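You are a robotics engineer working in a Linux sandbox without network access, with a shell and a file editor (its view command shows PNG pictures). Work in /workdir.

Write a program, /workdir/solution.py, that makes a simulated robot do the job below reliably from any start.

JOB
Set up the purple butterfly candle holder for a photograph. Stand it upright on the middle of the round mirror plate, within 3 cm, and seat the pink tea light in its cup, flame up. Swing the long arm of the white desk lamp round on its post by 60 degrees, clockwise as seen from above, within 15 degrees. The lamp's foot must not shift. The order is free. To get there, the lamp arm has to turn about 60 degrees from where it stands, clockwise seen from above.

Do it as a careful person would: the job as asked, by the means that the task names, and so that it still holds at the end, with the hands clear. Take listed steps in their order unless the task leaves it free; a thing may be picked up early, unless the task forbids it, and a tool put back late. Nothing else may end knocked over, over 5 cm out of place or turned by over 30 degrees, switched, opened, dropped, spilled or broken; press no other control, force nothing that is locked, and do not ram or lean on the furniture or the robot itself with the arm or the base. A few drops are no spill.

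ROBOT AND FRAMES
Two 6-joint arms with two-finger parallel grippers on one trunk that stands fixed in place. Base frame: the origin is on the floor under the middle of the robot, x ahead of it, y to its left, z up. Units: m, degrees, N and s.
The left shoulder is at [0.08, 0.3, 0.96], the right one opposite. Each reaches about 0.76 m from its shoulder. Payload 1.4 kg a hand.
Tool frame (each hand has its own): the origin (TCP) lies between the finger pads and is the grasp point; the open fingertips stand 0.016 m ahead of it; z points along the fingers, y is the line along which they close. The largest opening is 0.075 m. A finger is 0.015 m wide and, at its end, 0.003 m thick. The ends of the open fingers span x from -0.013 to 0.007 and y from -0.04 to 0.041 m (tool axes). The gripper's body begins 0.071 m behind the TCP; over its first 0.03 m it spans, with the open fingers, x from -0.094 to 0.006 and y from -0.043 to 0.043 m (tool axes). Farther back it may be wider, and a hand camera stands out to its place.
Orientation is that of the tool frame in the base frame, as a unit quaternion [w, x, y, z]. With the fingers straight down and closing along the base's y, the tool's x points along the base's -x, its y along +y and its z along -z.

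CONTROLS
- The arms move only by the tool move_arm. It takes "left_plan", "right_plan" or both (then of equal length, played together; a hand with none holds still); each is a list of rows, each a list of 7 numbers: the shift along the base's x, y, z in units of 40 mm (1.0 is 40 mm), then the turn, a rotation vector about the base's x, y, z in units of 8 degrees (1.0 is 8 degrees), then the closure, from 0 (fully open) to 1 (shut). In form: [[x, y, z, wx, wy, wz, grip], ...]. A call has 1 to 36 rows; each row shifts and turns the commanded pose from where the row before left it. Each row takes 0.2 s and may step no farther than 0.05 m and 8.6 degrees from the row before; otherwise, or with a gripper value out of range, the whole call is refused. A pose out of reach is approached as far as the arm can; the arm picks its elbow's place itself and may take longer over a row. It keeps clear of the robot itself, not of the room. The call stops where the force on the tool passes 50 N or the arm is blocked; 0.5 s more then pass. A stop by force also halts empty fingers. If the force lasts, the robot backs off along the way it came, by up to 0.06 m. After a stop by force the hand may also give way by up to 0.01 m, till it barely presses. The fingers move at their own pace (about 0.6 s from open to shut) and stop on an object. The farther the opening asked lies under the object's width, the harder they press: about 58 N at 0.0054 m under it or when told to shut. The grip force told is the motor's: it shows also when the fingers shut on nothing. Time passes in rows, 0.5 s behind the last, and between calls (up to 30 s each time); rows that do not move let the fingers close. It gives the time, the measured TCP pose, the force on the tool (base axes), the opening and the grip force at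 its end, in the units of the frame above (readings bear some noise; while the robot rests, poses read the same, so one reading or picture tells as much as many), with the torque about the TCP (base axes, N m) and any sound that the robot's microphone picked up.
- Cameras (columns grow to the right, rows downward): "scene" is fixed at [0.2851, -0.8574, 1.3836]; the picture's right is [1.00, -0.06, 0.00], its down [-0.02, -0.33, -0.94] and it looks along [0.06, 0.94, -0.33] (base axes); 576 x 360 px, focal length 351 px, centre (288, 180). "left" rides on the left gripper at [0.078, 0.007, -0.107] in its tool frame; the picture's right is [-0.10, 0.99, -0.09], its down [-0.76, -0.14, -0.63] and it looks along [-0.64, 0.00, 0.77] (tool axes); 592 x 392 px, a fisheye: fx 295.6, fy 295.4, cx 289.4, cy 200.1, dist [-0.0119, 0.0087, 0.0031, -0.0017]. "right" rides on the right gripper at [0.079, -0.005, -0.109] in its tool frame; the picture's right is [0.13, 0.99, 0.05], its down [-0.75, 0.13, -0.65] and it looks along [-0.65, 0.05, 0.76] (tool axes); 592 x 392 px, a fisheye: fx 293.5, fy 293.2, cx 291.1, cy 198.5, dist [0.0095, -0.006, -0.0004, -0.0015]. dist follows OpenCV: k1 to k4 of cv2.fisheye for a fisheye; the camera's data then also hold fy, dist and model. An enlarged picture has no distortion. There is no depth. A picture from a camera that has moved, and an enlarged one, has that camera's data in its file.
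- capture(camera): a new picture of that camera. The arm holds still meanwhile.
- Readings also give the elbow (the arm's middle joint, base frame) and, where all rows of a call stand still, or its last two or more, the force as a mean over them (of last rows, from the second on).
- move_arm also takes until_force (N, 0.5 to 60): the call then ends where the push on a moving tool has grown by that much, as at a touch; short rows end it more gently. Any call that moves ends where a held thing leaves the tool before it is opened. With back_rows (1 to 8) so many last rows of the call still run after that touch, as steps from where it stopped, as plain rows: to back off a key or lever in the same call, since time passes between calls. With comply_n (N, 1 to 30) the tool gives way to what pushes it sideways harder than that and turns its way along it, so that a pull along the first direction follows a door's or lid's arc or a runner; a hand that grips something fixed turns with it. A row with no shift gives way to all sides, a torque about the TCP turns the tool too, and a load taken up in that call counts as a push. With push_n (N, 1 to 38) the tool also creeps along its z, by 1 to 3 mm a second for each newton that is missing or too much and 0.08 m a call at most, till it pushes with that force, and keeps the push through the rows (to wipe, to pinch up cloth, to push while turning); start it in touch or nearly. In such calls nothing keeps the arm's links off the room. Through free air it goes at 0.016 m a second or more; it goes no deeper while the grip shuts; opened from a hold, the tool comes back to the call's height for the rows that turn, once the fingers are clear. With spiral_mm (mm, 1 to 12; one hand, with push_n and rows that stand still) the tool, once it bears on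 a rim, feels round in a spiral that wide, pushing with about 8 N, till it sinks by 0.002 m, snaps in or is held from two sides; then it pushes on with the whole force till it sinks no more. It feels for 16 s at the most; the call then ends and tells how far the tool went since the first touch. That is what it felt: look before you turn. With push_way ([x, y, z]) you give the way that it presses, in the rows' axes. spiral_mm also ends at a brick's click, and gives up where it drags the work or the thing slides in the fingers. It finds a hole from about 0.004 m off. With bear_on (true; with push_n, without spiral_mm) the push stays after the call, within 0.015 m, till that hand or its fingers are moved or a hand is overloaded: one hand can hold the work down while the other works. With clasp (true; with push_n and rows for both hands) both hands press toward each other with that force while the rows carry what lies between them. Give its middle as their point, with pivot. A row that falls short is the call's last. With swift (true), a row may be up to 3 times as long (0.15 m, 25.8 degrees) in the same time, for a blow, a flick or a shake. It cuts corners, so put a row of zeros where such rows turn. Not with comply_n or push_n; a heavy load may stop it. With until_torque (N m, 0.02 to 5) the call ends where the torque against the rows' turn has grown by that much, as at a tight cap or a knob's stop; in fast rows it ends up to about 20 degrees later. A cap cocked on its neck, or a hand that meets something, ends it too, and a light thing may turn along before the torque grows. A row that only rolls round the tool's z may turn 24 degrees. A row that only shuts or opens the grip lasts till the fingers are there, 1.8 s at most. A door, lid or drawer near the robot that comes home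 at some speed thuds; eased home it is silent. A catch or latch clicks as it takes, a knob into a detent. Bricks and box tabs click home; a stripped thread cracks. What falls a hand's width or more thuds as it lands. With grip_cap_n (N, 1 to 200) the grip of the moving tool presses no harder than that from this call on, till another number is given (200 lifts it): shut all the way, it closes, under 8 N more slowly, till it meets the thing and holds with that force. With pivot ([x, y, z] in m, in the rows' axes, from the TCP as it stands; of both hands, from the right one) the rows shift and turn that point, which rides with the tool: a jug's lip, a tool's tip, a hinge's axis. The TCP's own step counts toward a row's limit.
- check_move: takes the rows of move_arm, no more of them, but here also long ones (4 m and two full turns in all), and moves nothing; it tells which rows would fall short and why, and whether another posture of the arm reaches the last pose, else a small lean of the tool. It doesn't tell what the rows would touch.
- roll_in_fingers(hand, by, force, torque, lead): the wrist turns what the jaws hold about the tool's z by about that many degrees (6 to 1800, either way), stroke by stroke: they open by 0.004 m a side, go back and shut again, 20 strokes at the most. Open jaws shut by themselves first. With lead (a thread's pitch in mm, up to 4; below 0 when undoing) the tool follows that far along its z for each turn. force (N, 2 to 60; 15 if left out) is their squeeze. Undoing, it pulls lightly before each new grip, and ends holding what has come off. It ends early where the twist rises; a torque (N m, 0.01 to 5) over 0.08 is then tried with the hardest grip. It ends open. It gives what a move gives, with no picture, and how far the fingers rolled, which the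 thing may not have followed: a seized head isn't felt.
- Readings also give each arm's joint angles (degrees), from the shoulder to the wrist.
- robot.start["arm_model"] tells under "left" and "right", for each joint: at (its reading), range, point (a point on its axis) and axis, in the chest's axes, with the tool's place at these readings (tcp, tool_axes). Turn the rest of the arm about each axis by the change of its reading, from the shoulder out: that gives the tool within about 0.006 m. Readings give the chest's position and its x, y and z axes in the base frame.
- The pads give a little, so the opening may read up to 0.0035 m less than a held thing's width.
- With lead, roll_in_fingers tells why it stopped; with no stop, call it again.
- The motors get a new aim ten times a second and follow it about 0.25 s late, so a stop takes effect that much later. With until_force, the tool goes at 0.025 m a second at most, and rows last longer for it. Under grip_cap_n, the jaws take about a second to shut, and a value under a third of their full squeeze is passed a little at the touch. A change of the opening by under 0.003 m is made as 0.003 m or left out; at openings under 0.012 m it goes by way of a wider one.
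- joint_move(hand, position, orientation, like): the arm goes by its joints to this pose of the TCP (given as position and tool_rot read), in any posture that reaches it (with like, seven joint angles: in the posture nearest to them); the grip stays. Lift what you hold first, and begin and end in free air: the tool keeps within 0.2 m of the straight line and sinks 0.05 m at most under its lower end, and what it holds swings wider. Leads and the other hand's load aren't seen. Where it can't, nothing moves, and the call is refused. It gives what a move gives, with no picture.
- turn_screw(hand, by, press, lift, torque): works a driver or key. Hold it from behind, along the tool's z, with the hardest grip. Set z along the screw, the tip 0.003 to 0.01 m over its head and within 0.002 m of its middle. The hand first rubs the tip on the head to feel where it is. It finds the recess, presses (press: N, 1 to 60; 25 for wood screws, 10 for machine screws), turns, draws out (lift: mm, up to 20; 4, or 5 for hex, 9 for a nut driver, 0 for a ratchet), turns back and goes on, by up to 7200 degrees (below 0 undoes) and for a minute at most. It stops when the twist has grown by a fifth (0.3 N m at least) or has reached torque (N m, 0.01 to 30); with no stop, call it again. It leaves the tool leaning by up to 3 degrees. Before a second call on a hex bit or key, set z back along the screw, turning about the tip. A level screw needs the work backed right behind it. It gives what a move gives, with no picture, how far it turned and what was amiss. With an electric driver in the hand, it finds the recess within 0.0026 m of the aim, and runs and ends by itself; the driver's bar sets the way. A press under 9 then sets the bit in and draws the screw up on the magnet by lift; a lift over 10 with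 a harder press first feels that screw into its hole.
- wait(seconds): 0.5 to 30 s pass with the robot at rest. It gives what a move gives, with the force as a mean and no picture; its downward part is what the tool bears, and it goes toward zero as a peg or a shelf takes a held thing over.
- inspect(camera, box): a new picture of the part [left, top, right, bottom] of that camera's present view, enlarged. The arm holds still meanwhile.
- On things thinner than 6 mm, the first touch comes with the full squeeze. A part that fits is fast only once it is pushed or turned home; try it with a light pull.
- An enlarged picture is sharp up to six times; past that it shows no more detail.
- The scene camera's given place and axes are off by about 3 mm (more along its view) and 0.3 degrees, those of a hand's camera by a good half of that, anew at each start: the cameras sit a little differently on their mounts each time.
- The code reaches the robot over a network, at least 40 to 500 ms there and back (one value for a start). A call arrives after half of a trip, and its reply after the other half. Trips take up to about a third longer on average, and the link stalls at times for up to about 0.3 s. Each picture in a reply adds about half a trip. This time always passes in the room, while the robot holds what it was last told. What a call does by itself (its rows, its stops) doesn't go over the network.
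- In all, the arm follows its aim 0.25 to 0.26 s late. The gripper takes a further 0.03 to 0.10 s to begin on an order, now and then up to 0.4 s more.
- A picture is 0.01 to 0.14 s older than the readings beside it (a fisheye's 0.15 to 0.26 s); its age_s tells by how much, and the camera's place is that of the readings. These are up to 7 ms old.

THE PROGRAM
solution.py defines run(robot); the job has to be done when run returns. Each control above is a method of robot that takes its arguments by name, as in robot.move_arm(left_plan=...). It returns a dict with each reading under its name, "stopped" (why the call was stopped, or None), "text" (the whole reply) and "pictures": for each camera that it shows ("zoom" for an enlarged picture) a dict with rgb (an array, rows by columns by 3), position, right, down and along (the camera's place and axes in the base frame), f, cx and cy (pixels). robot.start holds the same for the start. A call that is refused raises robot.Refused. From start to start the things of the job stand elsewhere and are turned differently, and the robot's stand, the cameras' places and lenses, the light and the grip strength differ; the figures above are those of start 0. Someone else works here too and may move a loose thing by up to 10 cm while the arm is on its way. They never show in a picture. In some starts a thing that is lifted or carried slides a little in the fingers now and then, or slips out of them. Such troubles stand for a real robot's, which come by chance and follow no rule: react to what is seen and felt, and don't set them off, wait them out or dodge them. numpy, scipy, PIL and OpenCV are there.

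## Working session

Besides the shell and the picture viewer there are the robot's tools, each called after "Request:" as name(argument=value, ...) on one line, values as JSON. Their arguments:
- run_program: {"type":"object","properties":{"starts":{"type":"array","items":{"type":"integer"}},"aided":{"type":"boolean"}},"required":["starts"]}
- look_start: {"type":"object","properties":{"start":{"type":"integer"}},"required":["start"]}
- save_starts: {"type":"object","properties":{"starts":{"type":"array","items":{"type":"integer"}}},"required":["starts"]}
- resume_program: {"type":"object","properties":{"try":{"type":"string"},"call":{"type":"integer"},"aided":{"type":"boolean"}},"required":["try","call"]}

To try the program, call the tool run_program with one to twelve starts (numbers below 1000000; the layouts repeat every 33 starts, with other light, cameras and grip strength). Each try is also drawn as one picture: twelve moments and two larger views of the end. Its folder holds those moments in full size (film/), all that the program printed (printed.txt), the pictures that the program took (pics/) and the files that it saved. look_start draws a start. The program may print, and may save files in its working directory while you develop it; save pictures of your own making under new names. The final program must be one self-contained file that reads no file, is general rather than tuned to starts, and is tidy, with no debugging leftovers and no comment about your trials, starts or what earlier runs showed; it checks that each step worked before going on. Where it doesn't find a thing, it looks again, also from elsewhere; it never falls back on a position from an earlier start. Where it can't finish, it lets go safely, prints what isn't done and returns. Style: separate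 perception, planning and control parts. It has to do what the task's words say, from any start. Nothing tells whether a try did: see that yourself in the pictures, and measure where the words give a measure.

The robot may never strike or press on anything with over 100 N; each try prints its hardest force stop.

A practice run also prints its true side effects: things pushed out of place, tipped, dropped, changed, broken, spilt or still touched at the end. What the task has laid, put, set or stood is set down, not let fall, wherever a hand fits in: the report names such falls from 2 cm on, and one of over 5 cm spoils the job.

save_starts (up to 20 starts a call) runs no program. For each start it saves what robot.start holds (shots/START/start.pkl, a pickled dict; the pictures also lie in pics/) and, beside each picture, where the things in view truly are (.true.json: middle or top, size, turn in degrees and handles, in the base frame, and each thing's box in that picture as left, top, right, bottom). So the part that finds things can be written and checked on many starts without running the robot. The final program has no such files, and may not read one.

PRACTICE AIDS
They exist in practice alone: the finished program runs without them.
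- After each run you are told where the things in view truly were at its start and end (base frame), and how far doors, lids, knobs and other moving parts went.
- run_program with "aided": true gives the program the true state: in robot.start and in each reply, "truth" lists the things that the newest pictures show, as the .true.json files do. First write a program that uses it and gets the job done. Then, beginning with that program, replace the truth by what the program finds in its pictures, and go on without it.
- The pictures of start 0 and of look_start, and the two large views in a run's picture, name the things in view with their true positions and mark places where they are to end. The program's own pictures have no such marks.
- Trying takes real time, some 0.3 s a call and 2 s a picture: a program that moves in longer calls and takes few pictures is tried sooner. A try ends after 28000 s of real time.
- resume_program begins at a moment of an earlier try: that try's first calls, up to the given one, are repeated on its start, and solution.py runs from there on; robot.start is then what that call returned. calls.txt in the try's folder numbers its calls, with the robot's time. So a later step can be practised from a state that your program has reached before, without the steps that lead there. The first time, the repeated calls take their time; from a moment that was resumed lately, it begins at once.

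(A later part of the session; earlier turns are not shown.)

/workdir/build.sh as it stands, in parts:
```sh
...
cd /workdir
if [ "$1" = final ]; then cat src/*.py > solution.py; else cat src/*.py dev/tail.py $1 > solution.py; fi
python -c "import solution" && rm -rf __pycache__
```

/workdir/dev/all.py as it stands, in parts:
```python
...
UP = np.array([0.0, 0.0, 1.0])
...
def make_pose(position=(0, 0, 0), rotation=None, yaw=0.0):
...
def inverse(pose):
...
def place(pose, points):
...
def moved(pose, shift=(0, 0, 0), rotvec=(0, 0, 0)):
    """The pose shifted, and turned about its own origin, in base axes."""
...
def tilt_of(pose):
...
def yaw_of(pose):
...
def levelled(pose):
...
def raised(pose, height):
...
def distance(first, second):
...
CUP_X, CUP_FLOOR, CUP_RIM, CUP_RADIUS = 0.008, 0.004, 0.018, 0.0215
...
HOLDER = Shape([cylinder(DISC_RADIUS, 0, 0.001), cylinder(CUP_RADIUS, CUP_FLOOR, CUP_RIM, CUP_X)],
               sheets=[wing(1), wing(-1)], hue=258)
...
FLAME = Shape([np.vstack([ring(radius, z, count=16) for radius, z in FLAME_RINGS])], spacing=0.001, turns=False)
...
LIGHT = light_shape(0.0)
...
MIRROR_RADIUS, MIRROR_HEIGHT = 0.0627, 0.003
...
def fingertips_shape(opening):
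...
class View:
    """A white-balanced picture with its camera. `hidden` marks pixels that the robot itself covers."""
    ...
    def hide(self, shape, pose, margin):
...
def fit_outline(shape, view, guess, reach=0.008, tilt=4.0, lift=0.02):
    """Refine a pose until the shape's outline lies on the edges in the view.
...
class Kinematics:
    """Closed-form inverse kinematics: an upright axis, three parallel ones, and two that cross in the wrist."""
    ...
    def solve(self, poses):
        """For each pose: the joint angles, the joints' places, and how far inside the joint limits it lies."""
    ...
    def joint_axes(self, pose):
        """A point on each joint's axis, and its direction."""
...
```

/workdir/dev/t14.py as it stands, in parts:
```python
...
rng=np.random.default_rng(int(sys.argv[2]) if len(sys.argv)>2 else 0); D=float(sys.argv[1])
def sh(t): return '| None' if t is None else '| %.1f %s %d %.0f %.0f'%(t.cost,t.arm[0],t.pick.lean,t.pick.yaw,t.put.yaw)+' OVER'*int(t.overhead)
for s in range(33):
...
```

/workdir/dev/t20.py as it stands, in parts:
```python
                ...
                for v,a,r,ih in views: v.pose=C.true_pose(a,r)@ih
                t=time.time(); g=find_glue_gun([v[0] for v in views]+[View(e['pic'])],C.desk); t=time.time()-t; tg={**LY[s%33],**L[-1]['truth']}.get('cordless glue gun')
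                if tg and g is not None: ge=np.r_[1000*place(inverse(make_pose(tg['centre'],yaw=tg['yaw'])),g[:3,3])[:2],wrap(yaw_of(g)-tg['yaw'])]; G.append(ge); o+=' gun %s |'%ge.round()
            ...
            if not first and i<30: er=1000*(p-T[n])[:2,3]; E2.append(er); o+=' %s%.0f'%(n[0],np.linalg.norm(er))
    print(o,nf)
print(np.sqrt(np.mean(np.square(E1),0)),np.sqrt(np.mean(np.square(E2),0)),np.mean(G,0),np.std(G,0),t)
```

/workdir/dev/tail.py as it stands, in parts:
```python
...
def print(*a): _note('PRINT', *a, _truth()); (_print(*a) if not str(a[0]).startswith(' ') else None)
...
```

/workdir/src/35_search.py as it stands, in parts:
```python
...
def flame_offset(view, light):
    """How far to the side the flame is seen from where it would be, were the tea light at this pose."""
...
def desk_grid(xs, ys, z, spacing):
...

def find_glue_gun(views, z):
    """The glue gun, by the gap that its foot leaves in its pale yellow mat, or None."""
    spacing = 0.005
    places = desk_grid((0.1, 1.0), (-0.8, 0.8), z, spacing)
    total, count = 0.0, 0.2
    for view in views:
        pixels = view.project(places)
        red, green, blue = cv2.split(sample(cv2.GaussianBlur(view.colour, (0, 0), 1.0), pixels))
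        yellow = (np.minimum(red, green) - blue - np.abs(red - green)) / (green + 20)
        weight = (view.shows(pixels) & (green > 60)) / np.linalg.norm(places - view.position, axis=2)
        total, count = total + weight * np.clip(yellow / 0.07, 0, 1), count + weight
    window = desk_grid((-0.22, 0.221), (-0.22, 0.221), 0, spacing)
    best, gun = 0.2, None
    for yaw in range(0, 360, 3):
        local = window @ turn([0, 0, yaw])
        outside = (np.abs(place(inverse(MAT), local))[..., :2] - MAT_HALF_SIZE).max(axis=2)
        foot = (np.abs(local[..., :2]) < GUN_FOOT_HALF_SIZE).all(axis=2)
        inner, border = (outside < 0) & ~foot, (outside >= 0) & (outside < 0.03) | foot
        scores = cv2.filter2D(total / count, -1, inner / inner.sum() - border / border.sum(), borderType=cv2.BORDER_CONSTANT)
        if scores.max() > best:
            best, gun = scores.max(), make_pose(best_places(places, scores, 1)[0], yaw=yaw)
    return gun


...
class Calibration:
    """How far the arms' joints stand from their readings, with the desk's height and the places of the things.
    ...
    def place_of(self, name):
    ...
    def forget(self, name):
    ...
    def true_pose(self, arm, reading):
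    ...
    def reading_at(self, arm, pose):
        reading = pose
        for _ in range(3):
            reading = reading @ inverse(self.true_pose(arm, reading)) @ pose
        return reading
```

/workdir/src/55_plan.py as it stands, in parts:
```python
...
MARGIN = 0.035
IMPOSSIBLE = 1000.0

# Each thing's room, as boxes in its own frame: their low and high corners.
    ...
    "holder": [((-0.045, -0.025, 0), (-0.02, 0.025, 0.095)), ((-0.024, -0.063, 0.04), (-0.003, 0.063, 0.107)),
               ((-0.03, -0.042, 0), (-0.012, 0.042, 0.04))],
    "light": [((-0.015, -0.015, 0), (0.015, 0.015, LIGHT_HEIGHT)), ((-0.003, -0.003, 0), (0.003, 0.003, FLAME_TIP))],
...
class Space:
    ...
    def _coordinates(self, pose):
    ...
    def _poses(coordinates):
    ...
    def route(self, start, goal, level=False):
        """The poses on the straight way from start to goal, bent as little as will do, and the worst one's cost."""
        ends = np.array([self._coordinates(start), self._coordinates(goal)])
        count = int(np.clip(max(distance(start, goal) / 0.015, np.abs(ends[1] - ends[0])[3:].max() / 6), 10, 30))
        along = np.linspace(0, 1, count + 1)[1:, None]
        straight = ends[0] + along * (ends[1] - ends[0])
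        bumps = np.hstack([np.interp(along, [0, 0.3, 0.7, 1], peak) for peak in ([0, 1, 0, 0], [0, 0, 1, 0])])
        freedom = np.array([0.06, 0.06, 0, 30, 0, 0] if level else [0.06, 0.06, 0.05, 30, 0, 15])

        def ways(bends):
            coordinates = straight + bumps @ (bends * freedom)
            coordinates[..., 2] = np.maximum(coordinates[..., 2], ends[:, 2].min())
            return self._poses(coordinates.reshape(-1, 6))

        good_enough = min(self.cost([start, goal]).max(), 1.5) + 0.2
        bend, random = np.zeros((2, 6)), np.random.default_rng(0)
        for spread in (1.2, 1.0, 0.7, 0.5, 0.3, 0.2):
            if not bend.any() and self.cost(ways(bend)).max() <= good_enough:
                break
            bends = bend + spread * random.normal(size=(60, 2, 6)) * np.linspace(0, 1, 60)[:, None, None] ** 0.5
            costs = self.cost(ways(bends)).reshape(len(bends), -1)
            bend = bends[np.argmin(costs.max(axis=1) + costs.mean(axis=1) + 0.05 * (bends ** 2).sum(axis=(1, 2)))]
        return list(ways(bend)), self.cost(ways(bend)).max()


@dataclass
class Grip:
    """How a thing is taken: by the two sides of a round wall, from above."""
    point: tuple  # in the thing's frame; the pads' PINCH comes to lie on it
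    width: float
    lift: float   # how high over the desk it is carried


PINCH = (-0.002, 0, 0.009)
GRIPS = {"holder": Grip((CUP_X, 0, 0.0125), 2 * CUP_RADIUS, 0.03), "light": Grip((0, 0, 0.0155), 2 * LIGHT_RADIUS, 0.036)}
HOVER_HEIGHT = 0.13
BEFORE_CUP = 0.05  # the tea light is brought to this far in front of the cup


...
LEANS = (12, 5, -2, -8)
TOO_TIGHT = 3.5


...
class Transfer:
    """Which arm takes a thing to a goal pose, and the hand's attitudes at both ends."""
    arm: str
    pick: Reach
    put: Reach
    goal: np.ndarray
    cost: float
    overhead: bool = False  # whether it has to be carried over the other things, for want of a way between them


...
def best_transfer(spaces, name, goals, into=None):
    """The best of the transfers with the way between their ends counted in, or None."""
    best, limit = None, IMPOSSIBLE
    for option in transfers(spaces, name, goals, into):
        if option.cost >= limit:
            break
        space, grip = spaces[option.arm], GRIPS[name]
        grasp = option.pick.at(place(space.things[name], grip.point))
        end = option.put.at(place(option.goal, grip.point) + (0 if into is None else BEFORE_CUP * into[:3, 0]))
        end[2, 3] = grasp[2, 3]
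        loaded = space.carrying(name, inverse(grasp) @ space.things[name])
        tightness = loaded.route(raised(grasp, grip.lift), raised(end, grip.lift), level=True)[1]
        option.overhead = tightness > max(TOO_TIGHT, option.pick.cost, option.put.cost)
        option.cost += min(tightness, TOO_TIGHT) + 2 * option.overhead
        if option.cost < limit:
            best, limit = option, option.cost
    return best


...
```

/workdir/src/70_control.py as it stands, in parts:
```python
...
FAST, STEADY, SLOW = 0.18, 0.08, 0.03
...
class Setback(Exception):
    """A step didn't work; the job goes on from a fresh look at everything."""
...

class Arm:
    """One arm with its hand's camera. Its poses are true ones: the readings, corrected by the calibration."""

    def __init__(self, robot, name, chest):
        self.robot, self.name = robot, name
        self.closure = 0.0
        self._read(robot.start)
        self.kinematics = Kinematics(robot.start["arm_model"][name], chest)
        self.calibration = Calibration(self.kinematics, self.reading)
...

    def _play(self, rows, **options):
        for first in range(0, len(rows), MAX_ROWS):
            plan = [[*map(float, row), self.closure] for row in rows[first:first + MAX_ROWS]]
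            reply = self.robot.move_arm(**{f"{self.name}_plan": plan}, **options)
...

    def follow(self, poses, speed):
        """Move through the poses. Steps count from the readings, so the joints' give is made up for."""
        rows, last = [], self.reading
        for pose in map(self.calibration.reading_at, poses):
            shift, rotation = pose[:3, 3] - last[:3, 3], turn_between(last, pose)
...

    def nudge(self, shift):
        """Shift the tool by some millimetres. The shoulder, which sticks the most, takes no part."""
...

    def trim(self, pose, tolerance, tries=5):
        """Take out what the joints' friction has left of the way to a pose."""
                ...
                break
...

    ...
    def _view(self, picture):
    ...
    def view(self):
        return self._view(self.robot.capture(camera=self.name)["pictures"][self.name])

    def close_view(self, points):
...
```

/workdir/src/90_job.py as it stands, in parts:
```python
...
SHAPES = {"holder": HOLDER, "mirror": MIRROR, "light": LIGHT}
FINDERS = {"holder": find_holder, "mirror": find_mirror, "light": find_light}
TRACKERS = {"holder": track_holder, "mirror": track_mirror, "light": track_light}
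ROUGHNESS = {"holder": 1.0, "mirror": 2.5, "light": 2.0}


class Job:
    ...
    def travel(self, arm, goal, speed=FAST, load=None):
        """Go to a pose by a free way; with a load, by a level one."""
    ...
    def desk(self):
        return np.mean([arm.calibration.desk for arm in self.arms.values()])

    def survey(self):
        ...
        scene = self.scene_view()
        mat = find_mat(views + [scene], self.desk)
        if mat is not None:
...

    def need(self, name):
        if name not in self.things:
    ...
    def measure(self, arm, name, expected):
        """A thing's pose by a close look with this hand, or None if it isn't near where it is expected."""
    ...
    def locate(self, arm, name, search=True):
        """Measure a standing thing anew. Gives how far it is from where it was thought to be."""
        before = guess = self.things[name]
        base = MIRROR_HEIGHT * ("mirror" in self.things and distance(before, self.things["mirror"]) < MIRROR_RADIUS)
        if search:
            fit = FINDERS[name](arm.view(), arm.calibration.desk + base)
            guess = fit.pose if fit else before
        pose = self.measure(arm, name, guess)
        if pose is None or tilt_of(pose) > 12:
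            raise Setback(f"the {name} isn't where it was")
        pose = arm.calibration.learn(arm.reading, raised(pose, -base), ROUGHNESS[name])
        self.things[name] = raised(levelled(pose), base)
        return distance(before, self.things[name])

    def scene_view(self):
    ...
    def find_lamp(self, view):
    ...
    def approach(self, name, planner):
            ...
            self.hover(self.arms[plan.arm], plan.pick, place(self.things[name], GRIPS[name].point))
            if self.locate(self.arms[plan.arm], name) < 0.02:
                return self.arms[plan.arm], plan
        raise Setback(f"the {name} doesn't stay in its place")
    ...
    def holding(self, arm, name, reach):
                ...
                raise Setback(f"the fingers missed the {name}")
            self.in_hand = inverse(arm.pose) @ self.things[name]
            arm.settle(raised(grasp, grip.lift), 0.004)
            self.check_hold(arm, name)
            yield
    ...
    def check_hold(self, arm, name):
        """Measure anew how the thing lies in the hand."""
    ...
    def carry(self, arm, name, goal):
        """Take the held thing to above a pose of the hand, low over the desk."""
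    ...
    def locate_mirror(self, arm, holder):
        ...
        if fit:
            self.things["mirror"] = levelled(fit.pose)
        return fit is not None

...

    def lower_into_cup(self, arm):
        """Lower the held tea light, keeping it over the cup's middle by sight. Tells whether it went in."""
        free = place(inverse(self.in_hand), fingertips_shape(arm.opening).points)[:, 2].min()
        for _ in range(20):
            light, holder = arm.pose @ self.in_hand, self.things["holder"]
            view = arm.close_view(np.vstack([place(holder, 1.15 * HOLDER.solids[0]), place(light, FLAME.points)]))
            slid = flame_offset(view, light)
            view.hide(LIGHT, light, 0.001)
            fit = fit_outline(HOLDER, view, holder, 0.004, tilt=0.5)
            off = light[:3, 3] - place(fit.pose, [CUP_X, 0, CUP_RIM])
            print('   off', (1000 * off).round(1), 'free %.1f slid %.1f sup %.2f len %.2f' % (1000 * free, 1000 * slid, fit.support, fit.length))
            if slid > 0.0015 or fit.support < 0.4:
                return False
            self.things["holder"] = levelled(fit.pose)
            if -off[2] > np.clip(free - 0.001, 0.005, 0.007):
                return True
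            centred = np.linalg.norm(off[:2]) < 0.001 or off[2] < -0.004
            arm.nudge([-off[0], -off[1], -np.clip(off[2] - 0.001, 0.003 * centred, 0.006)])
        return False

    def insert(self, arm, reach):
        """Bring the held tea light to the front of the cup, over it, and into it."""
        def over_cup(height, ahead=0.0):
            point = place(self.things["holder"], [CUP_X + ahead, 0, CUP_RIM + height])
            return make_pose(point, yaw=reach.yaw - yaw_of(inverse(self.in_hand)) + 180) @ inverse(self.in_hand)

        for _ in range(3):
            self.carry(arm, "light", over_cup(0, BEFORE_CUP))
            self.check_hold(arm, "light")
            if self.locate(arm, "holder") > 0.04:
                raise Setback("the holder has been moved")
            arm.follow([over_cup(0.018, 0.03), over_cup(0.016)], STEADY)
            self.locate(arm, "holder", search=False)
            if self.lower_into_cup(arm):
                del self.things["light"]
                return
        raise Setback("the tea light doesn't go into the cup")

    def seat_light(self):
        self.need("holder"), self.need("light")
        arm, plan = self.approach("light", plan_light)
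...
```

View /workdir/dev/m.png

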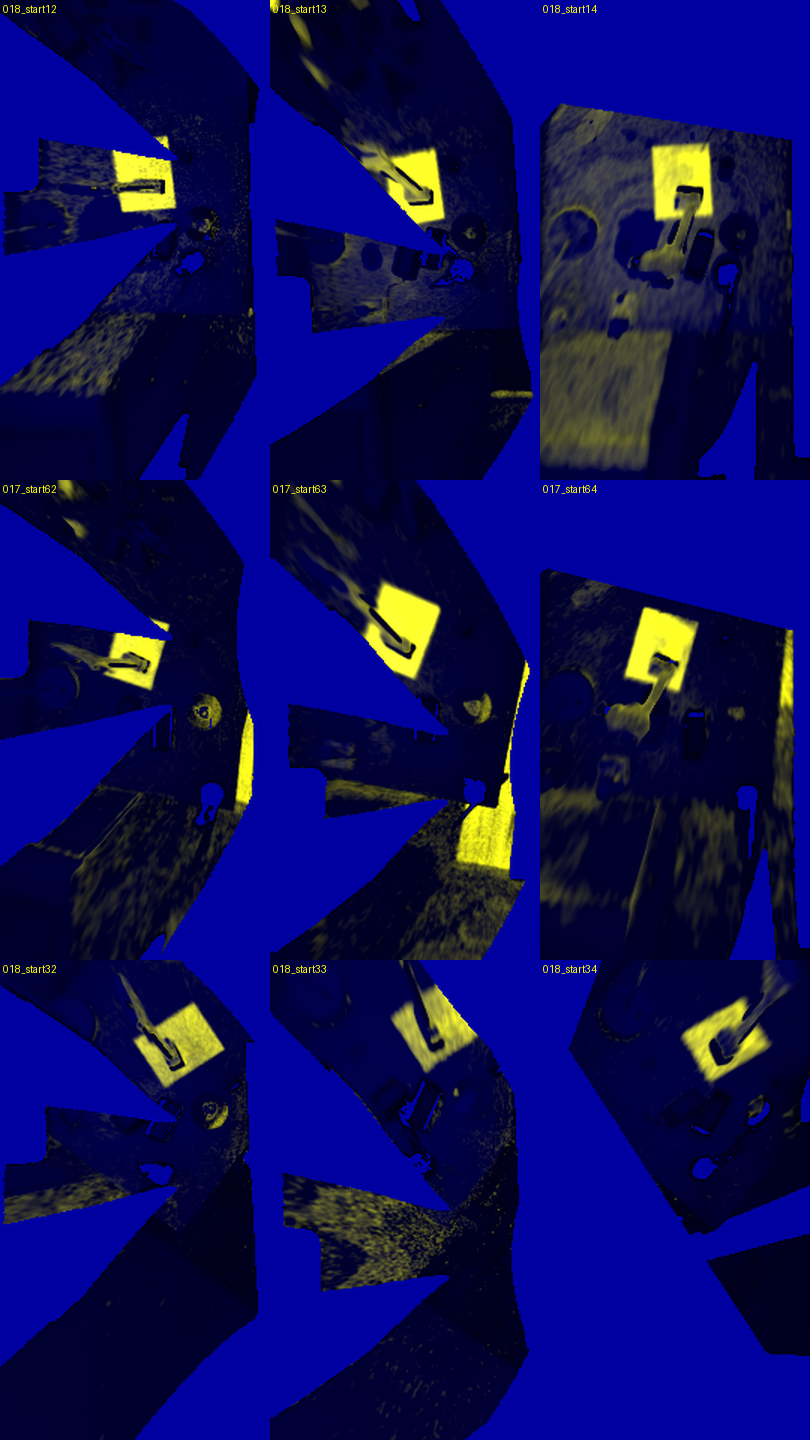

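```bash
cd /workdir && python - <<'E'
p='src/35_search.py'; s=open(p).read()
s=s.replace("np.clip(yellow / 0.07, 0, 1)","np.clip(yellow / 0.11, 0, 1)").replace("best, gun = 0.2, None","best, gun = 0.15, None")
open(p,'w').write(s)
p='dev/t20.py'; s=open(p).read()
s=s.replace("tg={**LY[s%33],**L[-1]['truth']}","tg={**L[-1]['truth'],**LY[s%33],**e['truth']}").replace("    print(o,nf)","    print(o.split('|')[0])")
open(p,'w').write(s)

p='src/70_control.py'; s=open(p).read()
a=s.index('class Arm'); b=s.index('    def _play')
s=s[:a]+'''def reading_of(reply, arm):
    w, x, y, z = reply[f"{arm}_tool_rot"]
    return make_pose(reply[f"{arm}_position"], Rotation.from_quat([x, y, z, w]).as_matrix())


class Arm:
    """One arm with its hand's camera. Its poses are true ones: the readings, corrected by the calibration."""

    def __init__(self, robot, name, calibration):
        self.robot, self.name = robot, name
        self.calibration, self.kinematics = calibration, calibration.kinematics[name]
        self.closure = 0.0
        self._read(robot.start)
        self.camera = View(robot.start["pictures"][name])
        self.camera.pose = inverse(self.reading) @ self.camera.pose
        self.camera_shift = np.zeros(3)

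    def _read(self, reply):
        self.reading, self.opening = reading_of(reply, self.name), reply[f"{self.name}_width"]

    @property
    def pose(self):
        return self.calibration.true_pose(self.name, self.reading)

'''+s[b:]
s=s.replace("for pose in map(self.calibration.reading_at, poses):","for pose in (self.calibration.reading_at(self.name, pose) for pose in poses):")
a=s.index('    def nudge'); b=s.index('    def trim')
s=s[:a]+'''    def nudged(self, pose, shift):
        """The pose shifted by the base joint, the elbow and the wrist alone, which tips it a little."""
        pivots, axes = (part[[0, 2, 3]] for part in self.kinematics.joint_axes(pose))
        angles = np.linalg.solve(np.cross(axes, pose[:3, 3] - pivots).T, shift)
        return moved(pose, shift, np.degrees(angles @ axes))

    def nudge(self, shift):
        """Shift the tool by some millimetres. The shoulder, which sticks the most, takes no part."""
        self.follow([self.nudged(self.pose, shift)], SLOW)

'''+s[b:]
open(p,'w').write(s)
E
sed -n '/^class Job/,/# ---- the lamp/p' src/90_job.py | head -5; cd dev; python t20.py
```

```text
class Job:
    def __init__(self, robot):
        self.robot = robot
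        chest = make_pose(robot.start["chest position"], np.array(robot.start["chest axes"]).T)
        self.arms = {name: Arm(robot, name, chest) for name in ("left", "right")}
014_start0 [4. 5. 9.] z -4 gun [-25.   8.   0.] 
014_start1 [7. 2. 8.] z -4 gun [-22. -12.  -2.] 
014_start4 [4. 4. 5.] z -3 gun [-24.   1.  -1.] 
014_start6 [10. 10. 18.] z -4 gun [-20.  26.   1.] 
16_start10 [11.  3. 10.] z -2 gun [-12.  -7.  -3.] 
16_start12 [4. 4. 7.] z -1 gun [-21.   9.   2.] 
016_start3 [ 6. 12. 17.] z 1 gun [-16. -19.  -4.] 
016_start7 [11. 11. 11.] z -2 gun [-18.  19.   2.] 
016_start9 [3. 4. 4.] z -3 gun [-228. -591. -166.] 
017_start0 [3. 4. 7.] z -3 gun [-25.   8.   0.] 
017_start6 [ 8. 11. 23.] z -5 gun [-24.  28.   4.] 
017_start9 [3. 4. 4.] z -3 gun [-29.   8.  -1.] 
018_start0 [4. 5. 8.] z -3 gun [-25.   8.   0.] 
018_start1 [7. 2. 7.] z -5 gun [-22. -12.  -2.] 
018_start2 [4. 3. 2.] z -0 gun [-26.  -7.  -1.] 
018_start3 [ 6. 11. 17.] z 1 gun [-16. -19.  -4.] 
018_start4 [4. 5. 6.] z -2 gun [-24.   1.  -1.] 
018_start5 [6. 2. 4.] z -2 gun [-25.  -2.   0.] 
018_start7 [13. 12. 12.] z -1 gun [-18.  19.   2.] 
018_start8 [2. 3. 3.] z -1 gun [-26.   2.   1.] 
[6.416 5.296 2.816] [4.936 4.575] [-32.355 -26.691  -8.65 ] [ 45.142 130.219  36.154] 0.4911971092224121
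```

```bash
cd /workdir && python - <<'E'
p='src/35_search.py'; s=open(p).read()
s=s.replace("np.clip(yellow / 0.11, 0, 1)","np.clip(yellow / 0.07, 0, 1)").replace("best, gun = 0.15, None","best, gun = 0.2, None")
s=s.replace("places = desk_grid((0.1, 1.0), (-0.8, 0.8), z, spacing)","places = desk_grid((0.2, 1.0), (-0.8, 0.8), z, spacing)")
s=s.replace("yellow = (np.minimum(red, green) - blue - np.abs(red - green)) / (green + 20)","yellow = (np.minimum(red, green) - blue - np.abs(red - green)) / (green + 20) * (red < 1.07 * green)")
s=s.replace("/ np.linalg.norm(places - view.position, axis=2)\n","/ ((places - view.position) ** 2).sum(axis=2)\n")
open(p,'w').write(s)

p='src/55_plan.py'; s=open(p).read()
s=s.replace('''               ((-0.03, -0.042, 0), (-0.012, 0.042, 0.04))],''','''               ((-0.03, -0.042, 0), (-0.012, 0.042, 0.04)), ((-0.012, -0.019, 0), (0.028, 0.019, CUP_RIM))],''')
s=s.replace('''    overhead: bool = False  # whether it has to be carried over the other things, for want of a way between them
''','')
s=s.replace('''        tightness = loaded.route(raised(grasp, grip.lift), raised(end, grip.lift), level=True)[1]
        option.overhead = tightness > max(TOO_TIGHT, option.pick.cost, option.put.cost)
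        option.cost += min(tightness, TOO_TIGHT) + 2 * option.overhead
''','''        option.cost += loaded.carrying_route(raised(grasp, grip.lift), raised(end, grip.lift))[1]
''').replace("TOO_TIGHT = 3.5\n","").replace("IMPOSSIBLE = 1000.0\n","TOO_TIGHT, IMPOSSIBLE = 3.5, 1000.0\n")
s=s.replace('''        return list(ways(bend)), self.cost(ways(bend)).max()
''','''        return list(ways(bend)), self.cost(ways(bend)).max()

    def _overhead(self, pose):
        options = self._poses(self._coordinates(pose) + [(0, 0, 0.11, 0, 0, lean) for lean in (0, -12, -24, -36)])
        return options[np.argmin(self.cost(options))]

    def carrying_route(self, start, goal):
        """A level way, on which a load can't fall far; where that is too tight, one over the top of things."""
        way, cost = self.route(start, goal, level=True)
        if cost > max(TOO_TIGHT, 1 + self.cost([start, goal]).max()):
            stops = [start, self._overhead(start), self._overhead(goal), goal]
            legs, costs = zip(*(self.route(*ends) for ends in zip(stops, stops[1:])))
            if max(costs) < cost:
                return sum(legs, []), max(costs) + 2 * TOO_TIGHT
        return way, cost
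''')
open(p,'w').write(s)

p='src/70_control.py'; s=open(p).read()
s=s.replace('''        self.camera_shift = np.zeros(3)

''','''        self.camera_shift = np.zeros(3)
        self.glimpses = []

''')
s=s.replace('''        return self._view(self.robot.capture(camera=self.name)["pictures"][self.name])
''','''        view = self._view(self.robot.capture(camera=self.name)["pictures"][self.name])
        self.glimpses = self.glimpses[-4:] + [(view, self.reading, inverse(self.pose) @ view.pose)]
        return view

    def learn(self, name, seen):
        """Improve the calibration by a thing just seen on the desk. Gives its pose as it appears afterwards."""
        seen = self.calibration.learn(self.name, self.reading, name, seen)
        for view, reading, mount in self.glimpses:
            view.pose = self.calibration.true_pose(self.name, reading) @ mount
        return seen
''')
open(p,'w').write(s)

p='src/90_job.py'; s=open(p).read()
s=s.replace('ROUGHNESS = {"holder": 1.0, "mirror": 2.5, "light": 2.0}\n','')
s=s.replace('''        self.arms = {name: Arm(robot, name, chest) for name in ("left", "right")}
''','''        kinematics = {name: Kinematics(robot.start["arm_model"][name], chest) for name in ("left", "right")}
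        self.calibration = Calibration(kinematics, {name: reading_of(robot.start, name) for name in kinematics})
        self.arms = {name: Arm(robot, name, self.calibration) for name in kinematics}
''')
a=s.index('    @property\n    def desk'); b=s.index('    def need(')
s=s[:a]+'''    @property
    def desk(self):
        return self.calibration.desk

    def footing(self, name, pose):
        """How far above the desk a thing stands at this pose."""
        on_mirror = name != "mirror" and "mirror" in self.things and distance(pose, self.things["mirror"]) < MIRROR_RADIUS
        return MIRROR_HEIGHT * on_mirror

    def note(self, arm, name, seen):
        """Take in that a hand sees a thing standing at this pose."""
        footing = self.footing(name, seen)
        self.things[name] = raised(levelled(arm.learn(name, raised(seen, -footing))), footing)

    def survey(self):
        """Find everything afresh, from as many stations as it takes."""
        nearest = {}
        for name in FINDERS:
            self.calibration.forget(name)
        for station in ((0.25, 0.17), (0.22, 0.34), (0.36, 0.2, -20, -15), (0.36, 0.34, 10, -15)):
            for arm in self.arms.values():
                self.travel(arm, self.station(arm, *station))
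            for arm in self.arms.values():
                view = arm.view()
                for name, find in FINDERS.items():
                    if fit := find(view, self.desk):
                        view.hide(SHAPES[name], fit.pose, 0.002)
                        self.note(arm, name, fit.pose)
                        sighting = distance(fit.pose, view.pose), yaw_of(self.things[name])
                        nearest[name] = min(sighting, nearest.get(name, sighting))
            if len(nearest) == len(FINDERS):
                break
        for name in FINDERS:
            self.things.pop(name, None)
            if name in nearest:
                self.things[name] = make_pose(self.calibration.place_of(name), yaw=nearest[name][1])
        self.locate_glue_gun()
        self.find_lamp(self.scene_view())

    def locate_glue_gun(self):
        gun = find_glue_gun([view for arm in self.arms.values() for view, *_ in arm.glimpses], self.desk)
        if gun is not None:
            self.things["glue gun"] = gun

'''+s[b:]
s=s.replace('''FINDERS = {"holder": find_holder, "mirror": find_mirror, "light": find_light}''','''FINDERS = {"holder": find_holder, "light": find_light, "mirror": find_mirror}''')
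a=s.index('        base = MIRROR_HEIGHT *'); b=s.index('        return distance(before')
s=s[:a]+'''        if search:
            fit = FINDERS[name](arm.view(), self.desk + self.footing(name, before))
            guess = fit.pose if fit else before
        pose = self.measure(arm, name, guess)
        if pose is None or tilt_of(pose) > 12:
            raise Setback(f"the {name} isn't where it was")
        self.note(arm, name, pose)
'''+s[b:]
s=s.replace("arm.calibration.desk","self.desk")
s=s.replace('''        for _ in range(3):
            plan = planner(''','''        for _ in range(4):
            plan = planner(''')
s=s.replace('''            if self.locate(self.arms[plan.arm], name) < 0.02:
''','''            shift = self.locate(self.arms[plan.arm], name)
            self.locate_glue_gun()
            if shift < 0.01:
''')
s=s.replace('''            self.in_hand = inverse(arm.pose) @ self.things[name]
''','''            self.in_hand = inverse(arm.pose) @ self.things[name]
            self.calibration.forget(name)
''')
s=s.replace('''            self.things["mirror"] = levelled(fit.pose)
''','''            self.note(arm, "mirror", fit.pose)
''')
a=s.index('    def lower_into_cup'); b=s.index('    def seat_light')
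s=s[:a]+'''    def lower_into_cup(self, arm):
        """Lower the held tea light, keeping it over the cup's middle by sight. Tells whether it went in."""
        steps_inside = 0
        for _ in range(20):
            light, holder = arm.pose @ self.in_hand, self.things["holder"]
            view = arm.close_view(np.vstack([place(holder, 1.15 * HOLDER.solids[0]), place(light, FLAME.points)]))
            slid = flame_offset(view, light)
            view.hide(LIGHT, light, 0.001)
            fit = fit_outline(HOLDER, view, holder, 0.005, tilt=0.5)
            off = light[:3, 3] - place(fit.pose, [CUP_X, 0, CUP_RIM])
            print('   off', (1000 * off).round(1), 'free %.1f slid %.1f sup %.2f len %.2f' % (1000 * place(inverse(self.in_hand), fingertips_shape(arm.opening).points)[:, 2].min(), 1000 * slid, fit.support, fit.length))
            if slid > 0.0015 or fit.support < 0.4:
                return False
            self.things["holder"] = levelled(fit.pose)
            steps_inside = steps_inside + 1 if off[2] < -0.0032 else 0
            if off[2] < -0.0055 or steps_inside == 3:
                return True
            centred = np.linalg.norm(off[:2]) < 0.001 or steps_inside > 0
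            arm.nudge([-off[0], -off[1], -np.clip(off[2] - 0.002, 0.0025 * centred, 0.005)])
        return False

    def insert(self, arm, reach):
        """Bring the held tea light to the front of the cup, over it, and into it."""
        def over_cup(height, ahead=0.0):
            point = place(self.things["holder"], [CUP_X + ahead, 0, CUP_RIM + height])
            return make_pose(point, yaw=reach.yaw - yaw_of(inverse(self.in_hand)) + 180) @ inverse(self.in_hand)

        self.carry(arm, "light", over_cup(0, BEFORE_CUP))
        for _ in range(3):
            self.check_hold(arm, "light")
            if self.locate(arm, "holder") > 0.04:
                raise Setback("the holder has been moved")
            arm.follow([over_cup(0.018, 0.035), arm.nudged(over_cup(0), 0.015 * UP)], STEADY)
            if self.lower_into_cup(arm):
                del self.things["light"]
                self.calibration.forget("holder")
                return
            arm.follow([over_cup(0.025), over_cup(0.02, BEFORE_CUP)], STEADY)
        raise Setback("the tea light doesn't go into the cup")

'''+s[b:]
open(p,'w').write(s)
p='dev/tail.py'; s=open(p).read()
s=s.replace("find_mat","find_glue_gun")
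open(p,'w').write(s)
p='dev/t14.py'; s=open(p).read()
s=s.replace("+' OVER'*int(t.overhead)","")
open(p,'w').write(s)
p='dev/t20.py'; s=open(p).read()
s=s.replace("+[View(e['pic'])],C.desk)",",C.desk)")
open(p,'w').write(s)
E
./build.sh; cd dev; python t20.py
```

```text
014_start0 [4. 5. 9.] z -4 gun [-30.   4.   0.] 
014_start1 [7. 2. 8.] z -4 gun [-22.  -7.  -2.] 
014_start4 [4. 4. 5.] z -3 gun [-29.  -0.  -1.] 
014_start6 [10. 10. 18.] z -4 gun [-24.  28.   4.] 
16_start10 [11.  3. 10.] z -2 gun [-12.  -7.  -3.] 
16_start12 [4. 4. 7.] z -1 gun [-25.  13.   2.] 
016_start3 [ 6. 12. 17.] z 1 gun [ -9. -21.  -1.] 
016_start7 [11. 11. 11.] z -2 gun [-18.  19.   2.] 
016_start9 [3. 4. 4.] z -3 gun [-29.   8.   2.] 
017_start0 [3. 4. 7.] z -3 gun [-30.   9.   0.] 
017_start6 [ 8. 11. 23.] z -5 gun [-29.  30.   4.] 
017_start9 [3. 4. 4.] z -3 gun [-29.   8.   2.] 
018_start0 [4. 5. 8.] z -3 gun [-30.   9.   0.] 
018_start1 [7. 2. 7.] z -5 gun [-22.  -7.  -2.] 
018_start2 [4. 3. 2.] z -0 gun [-26.  -7.  -1.] 
018_start3 [ 6. 11. 17.] z 1 gun [ -9. -21.  -1.] 
018_start4 [4. 5. 6.] z -2 gun [-29.  -0.  -1.] 
018_start5 [6. 2. 4.] z -2 gun [-25.  -2.   0.] 
018_start7 [13. 12. 12.] z -1 gun [-16.  23.   2.] 
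018_start8 [2. 3. 3.] z -1 gun [-26.   2.   1.] 
[6.416 5.296 2.816] [4.936 4.575] [-23.452   3.82    0.35 ] [ 6.685 13.806  1.905] 0.4755241870880127
```

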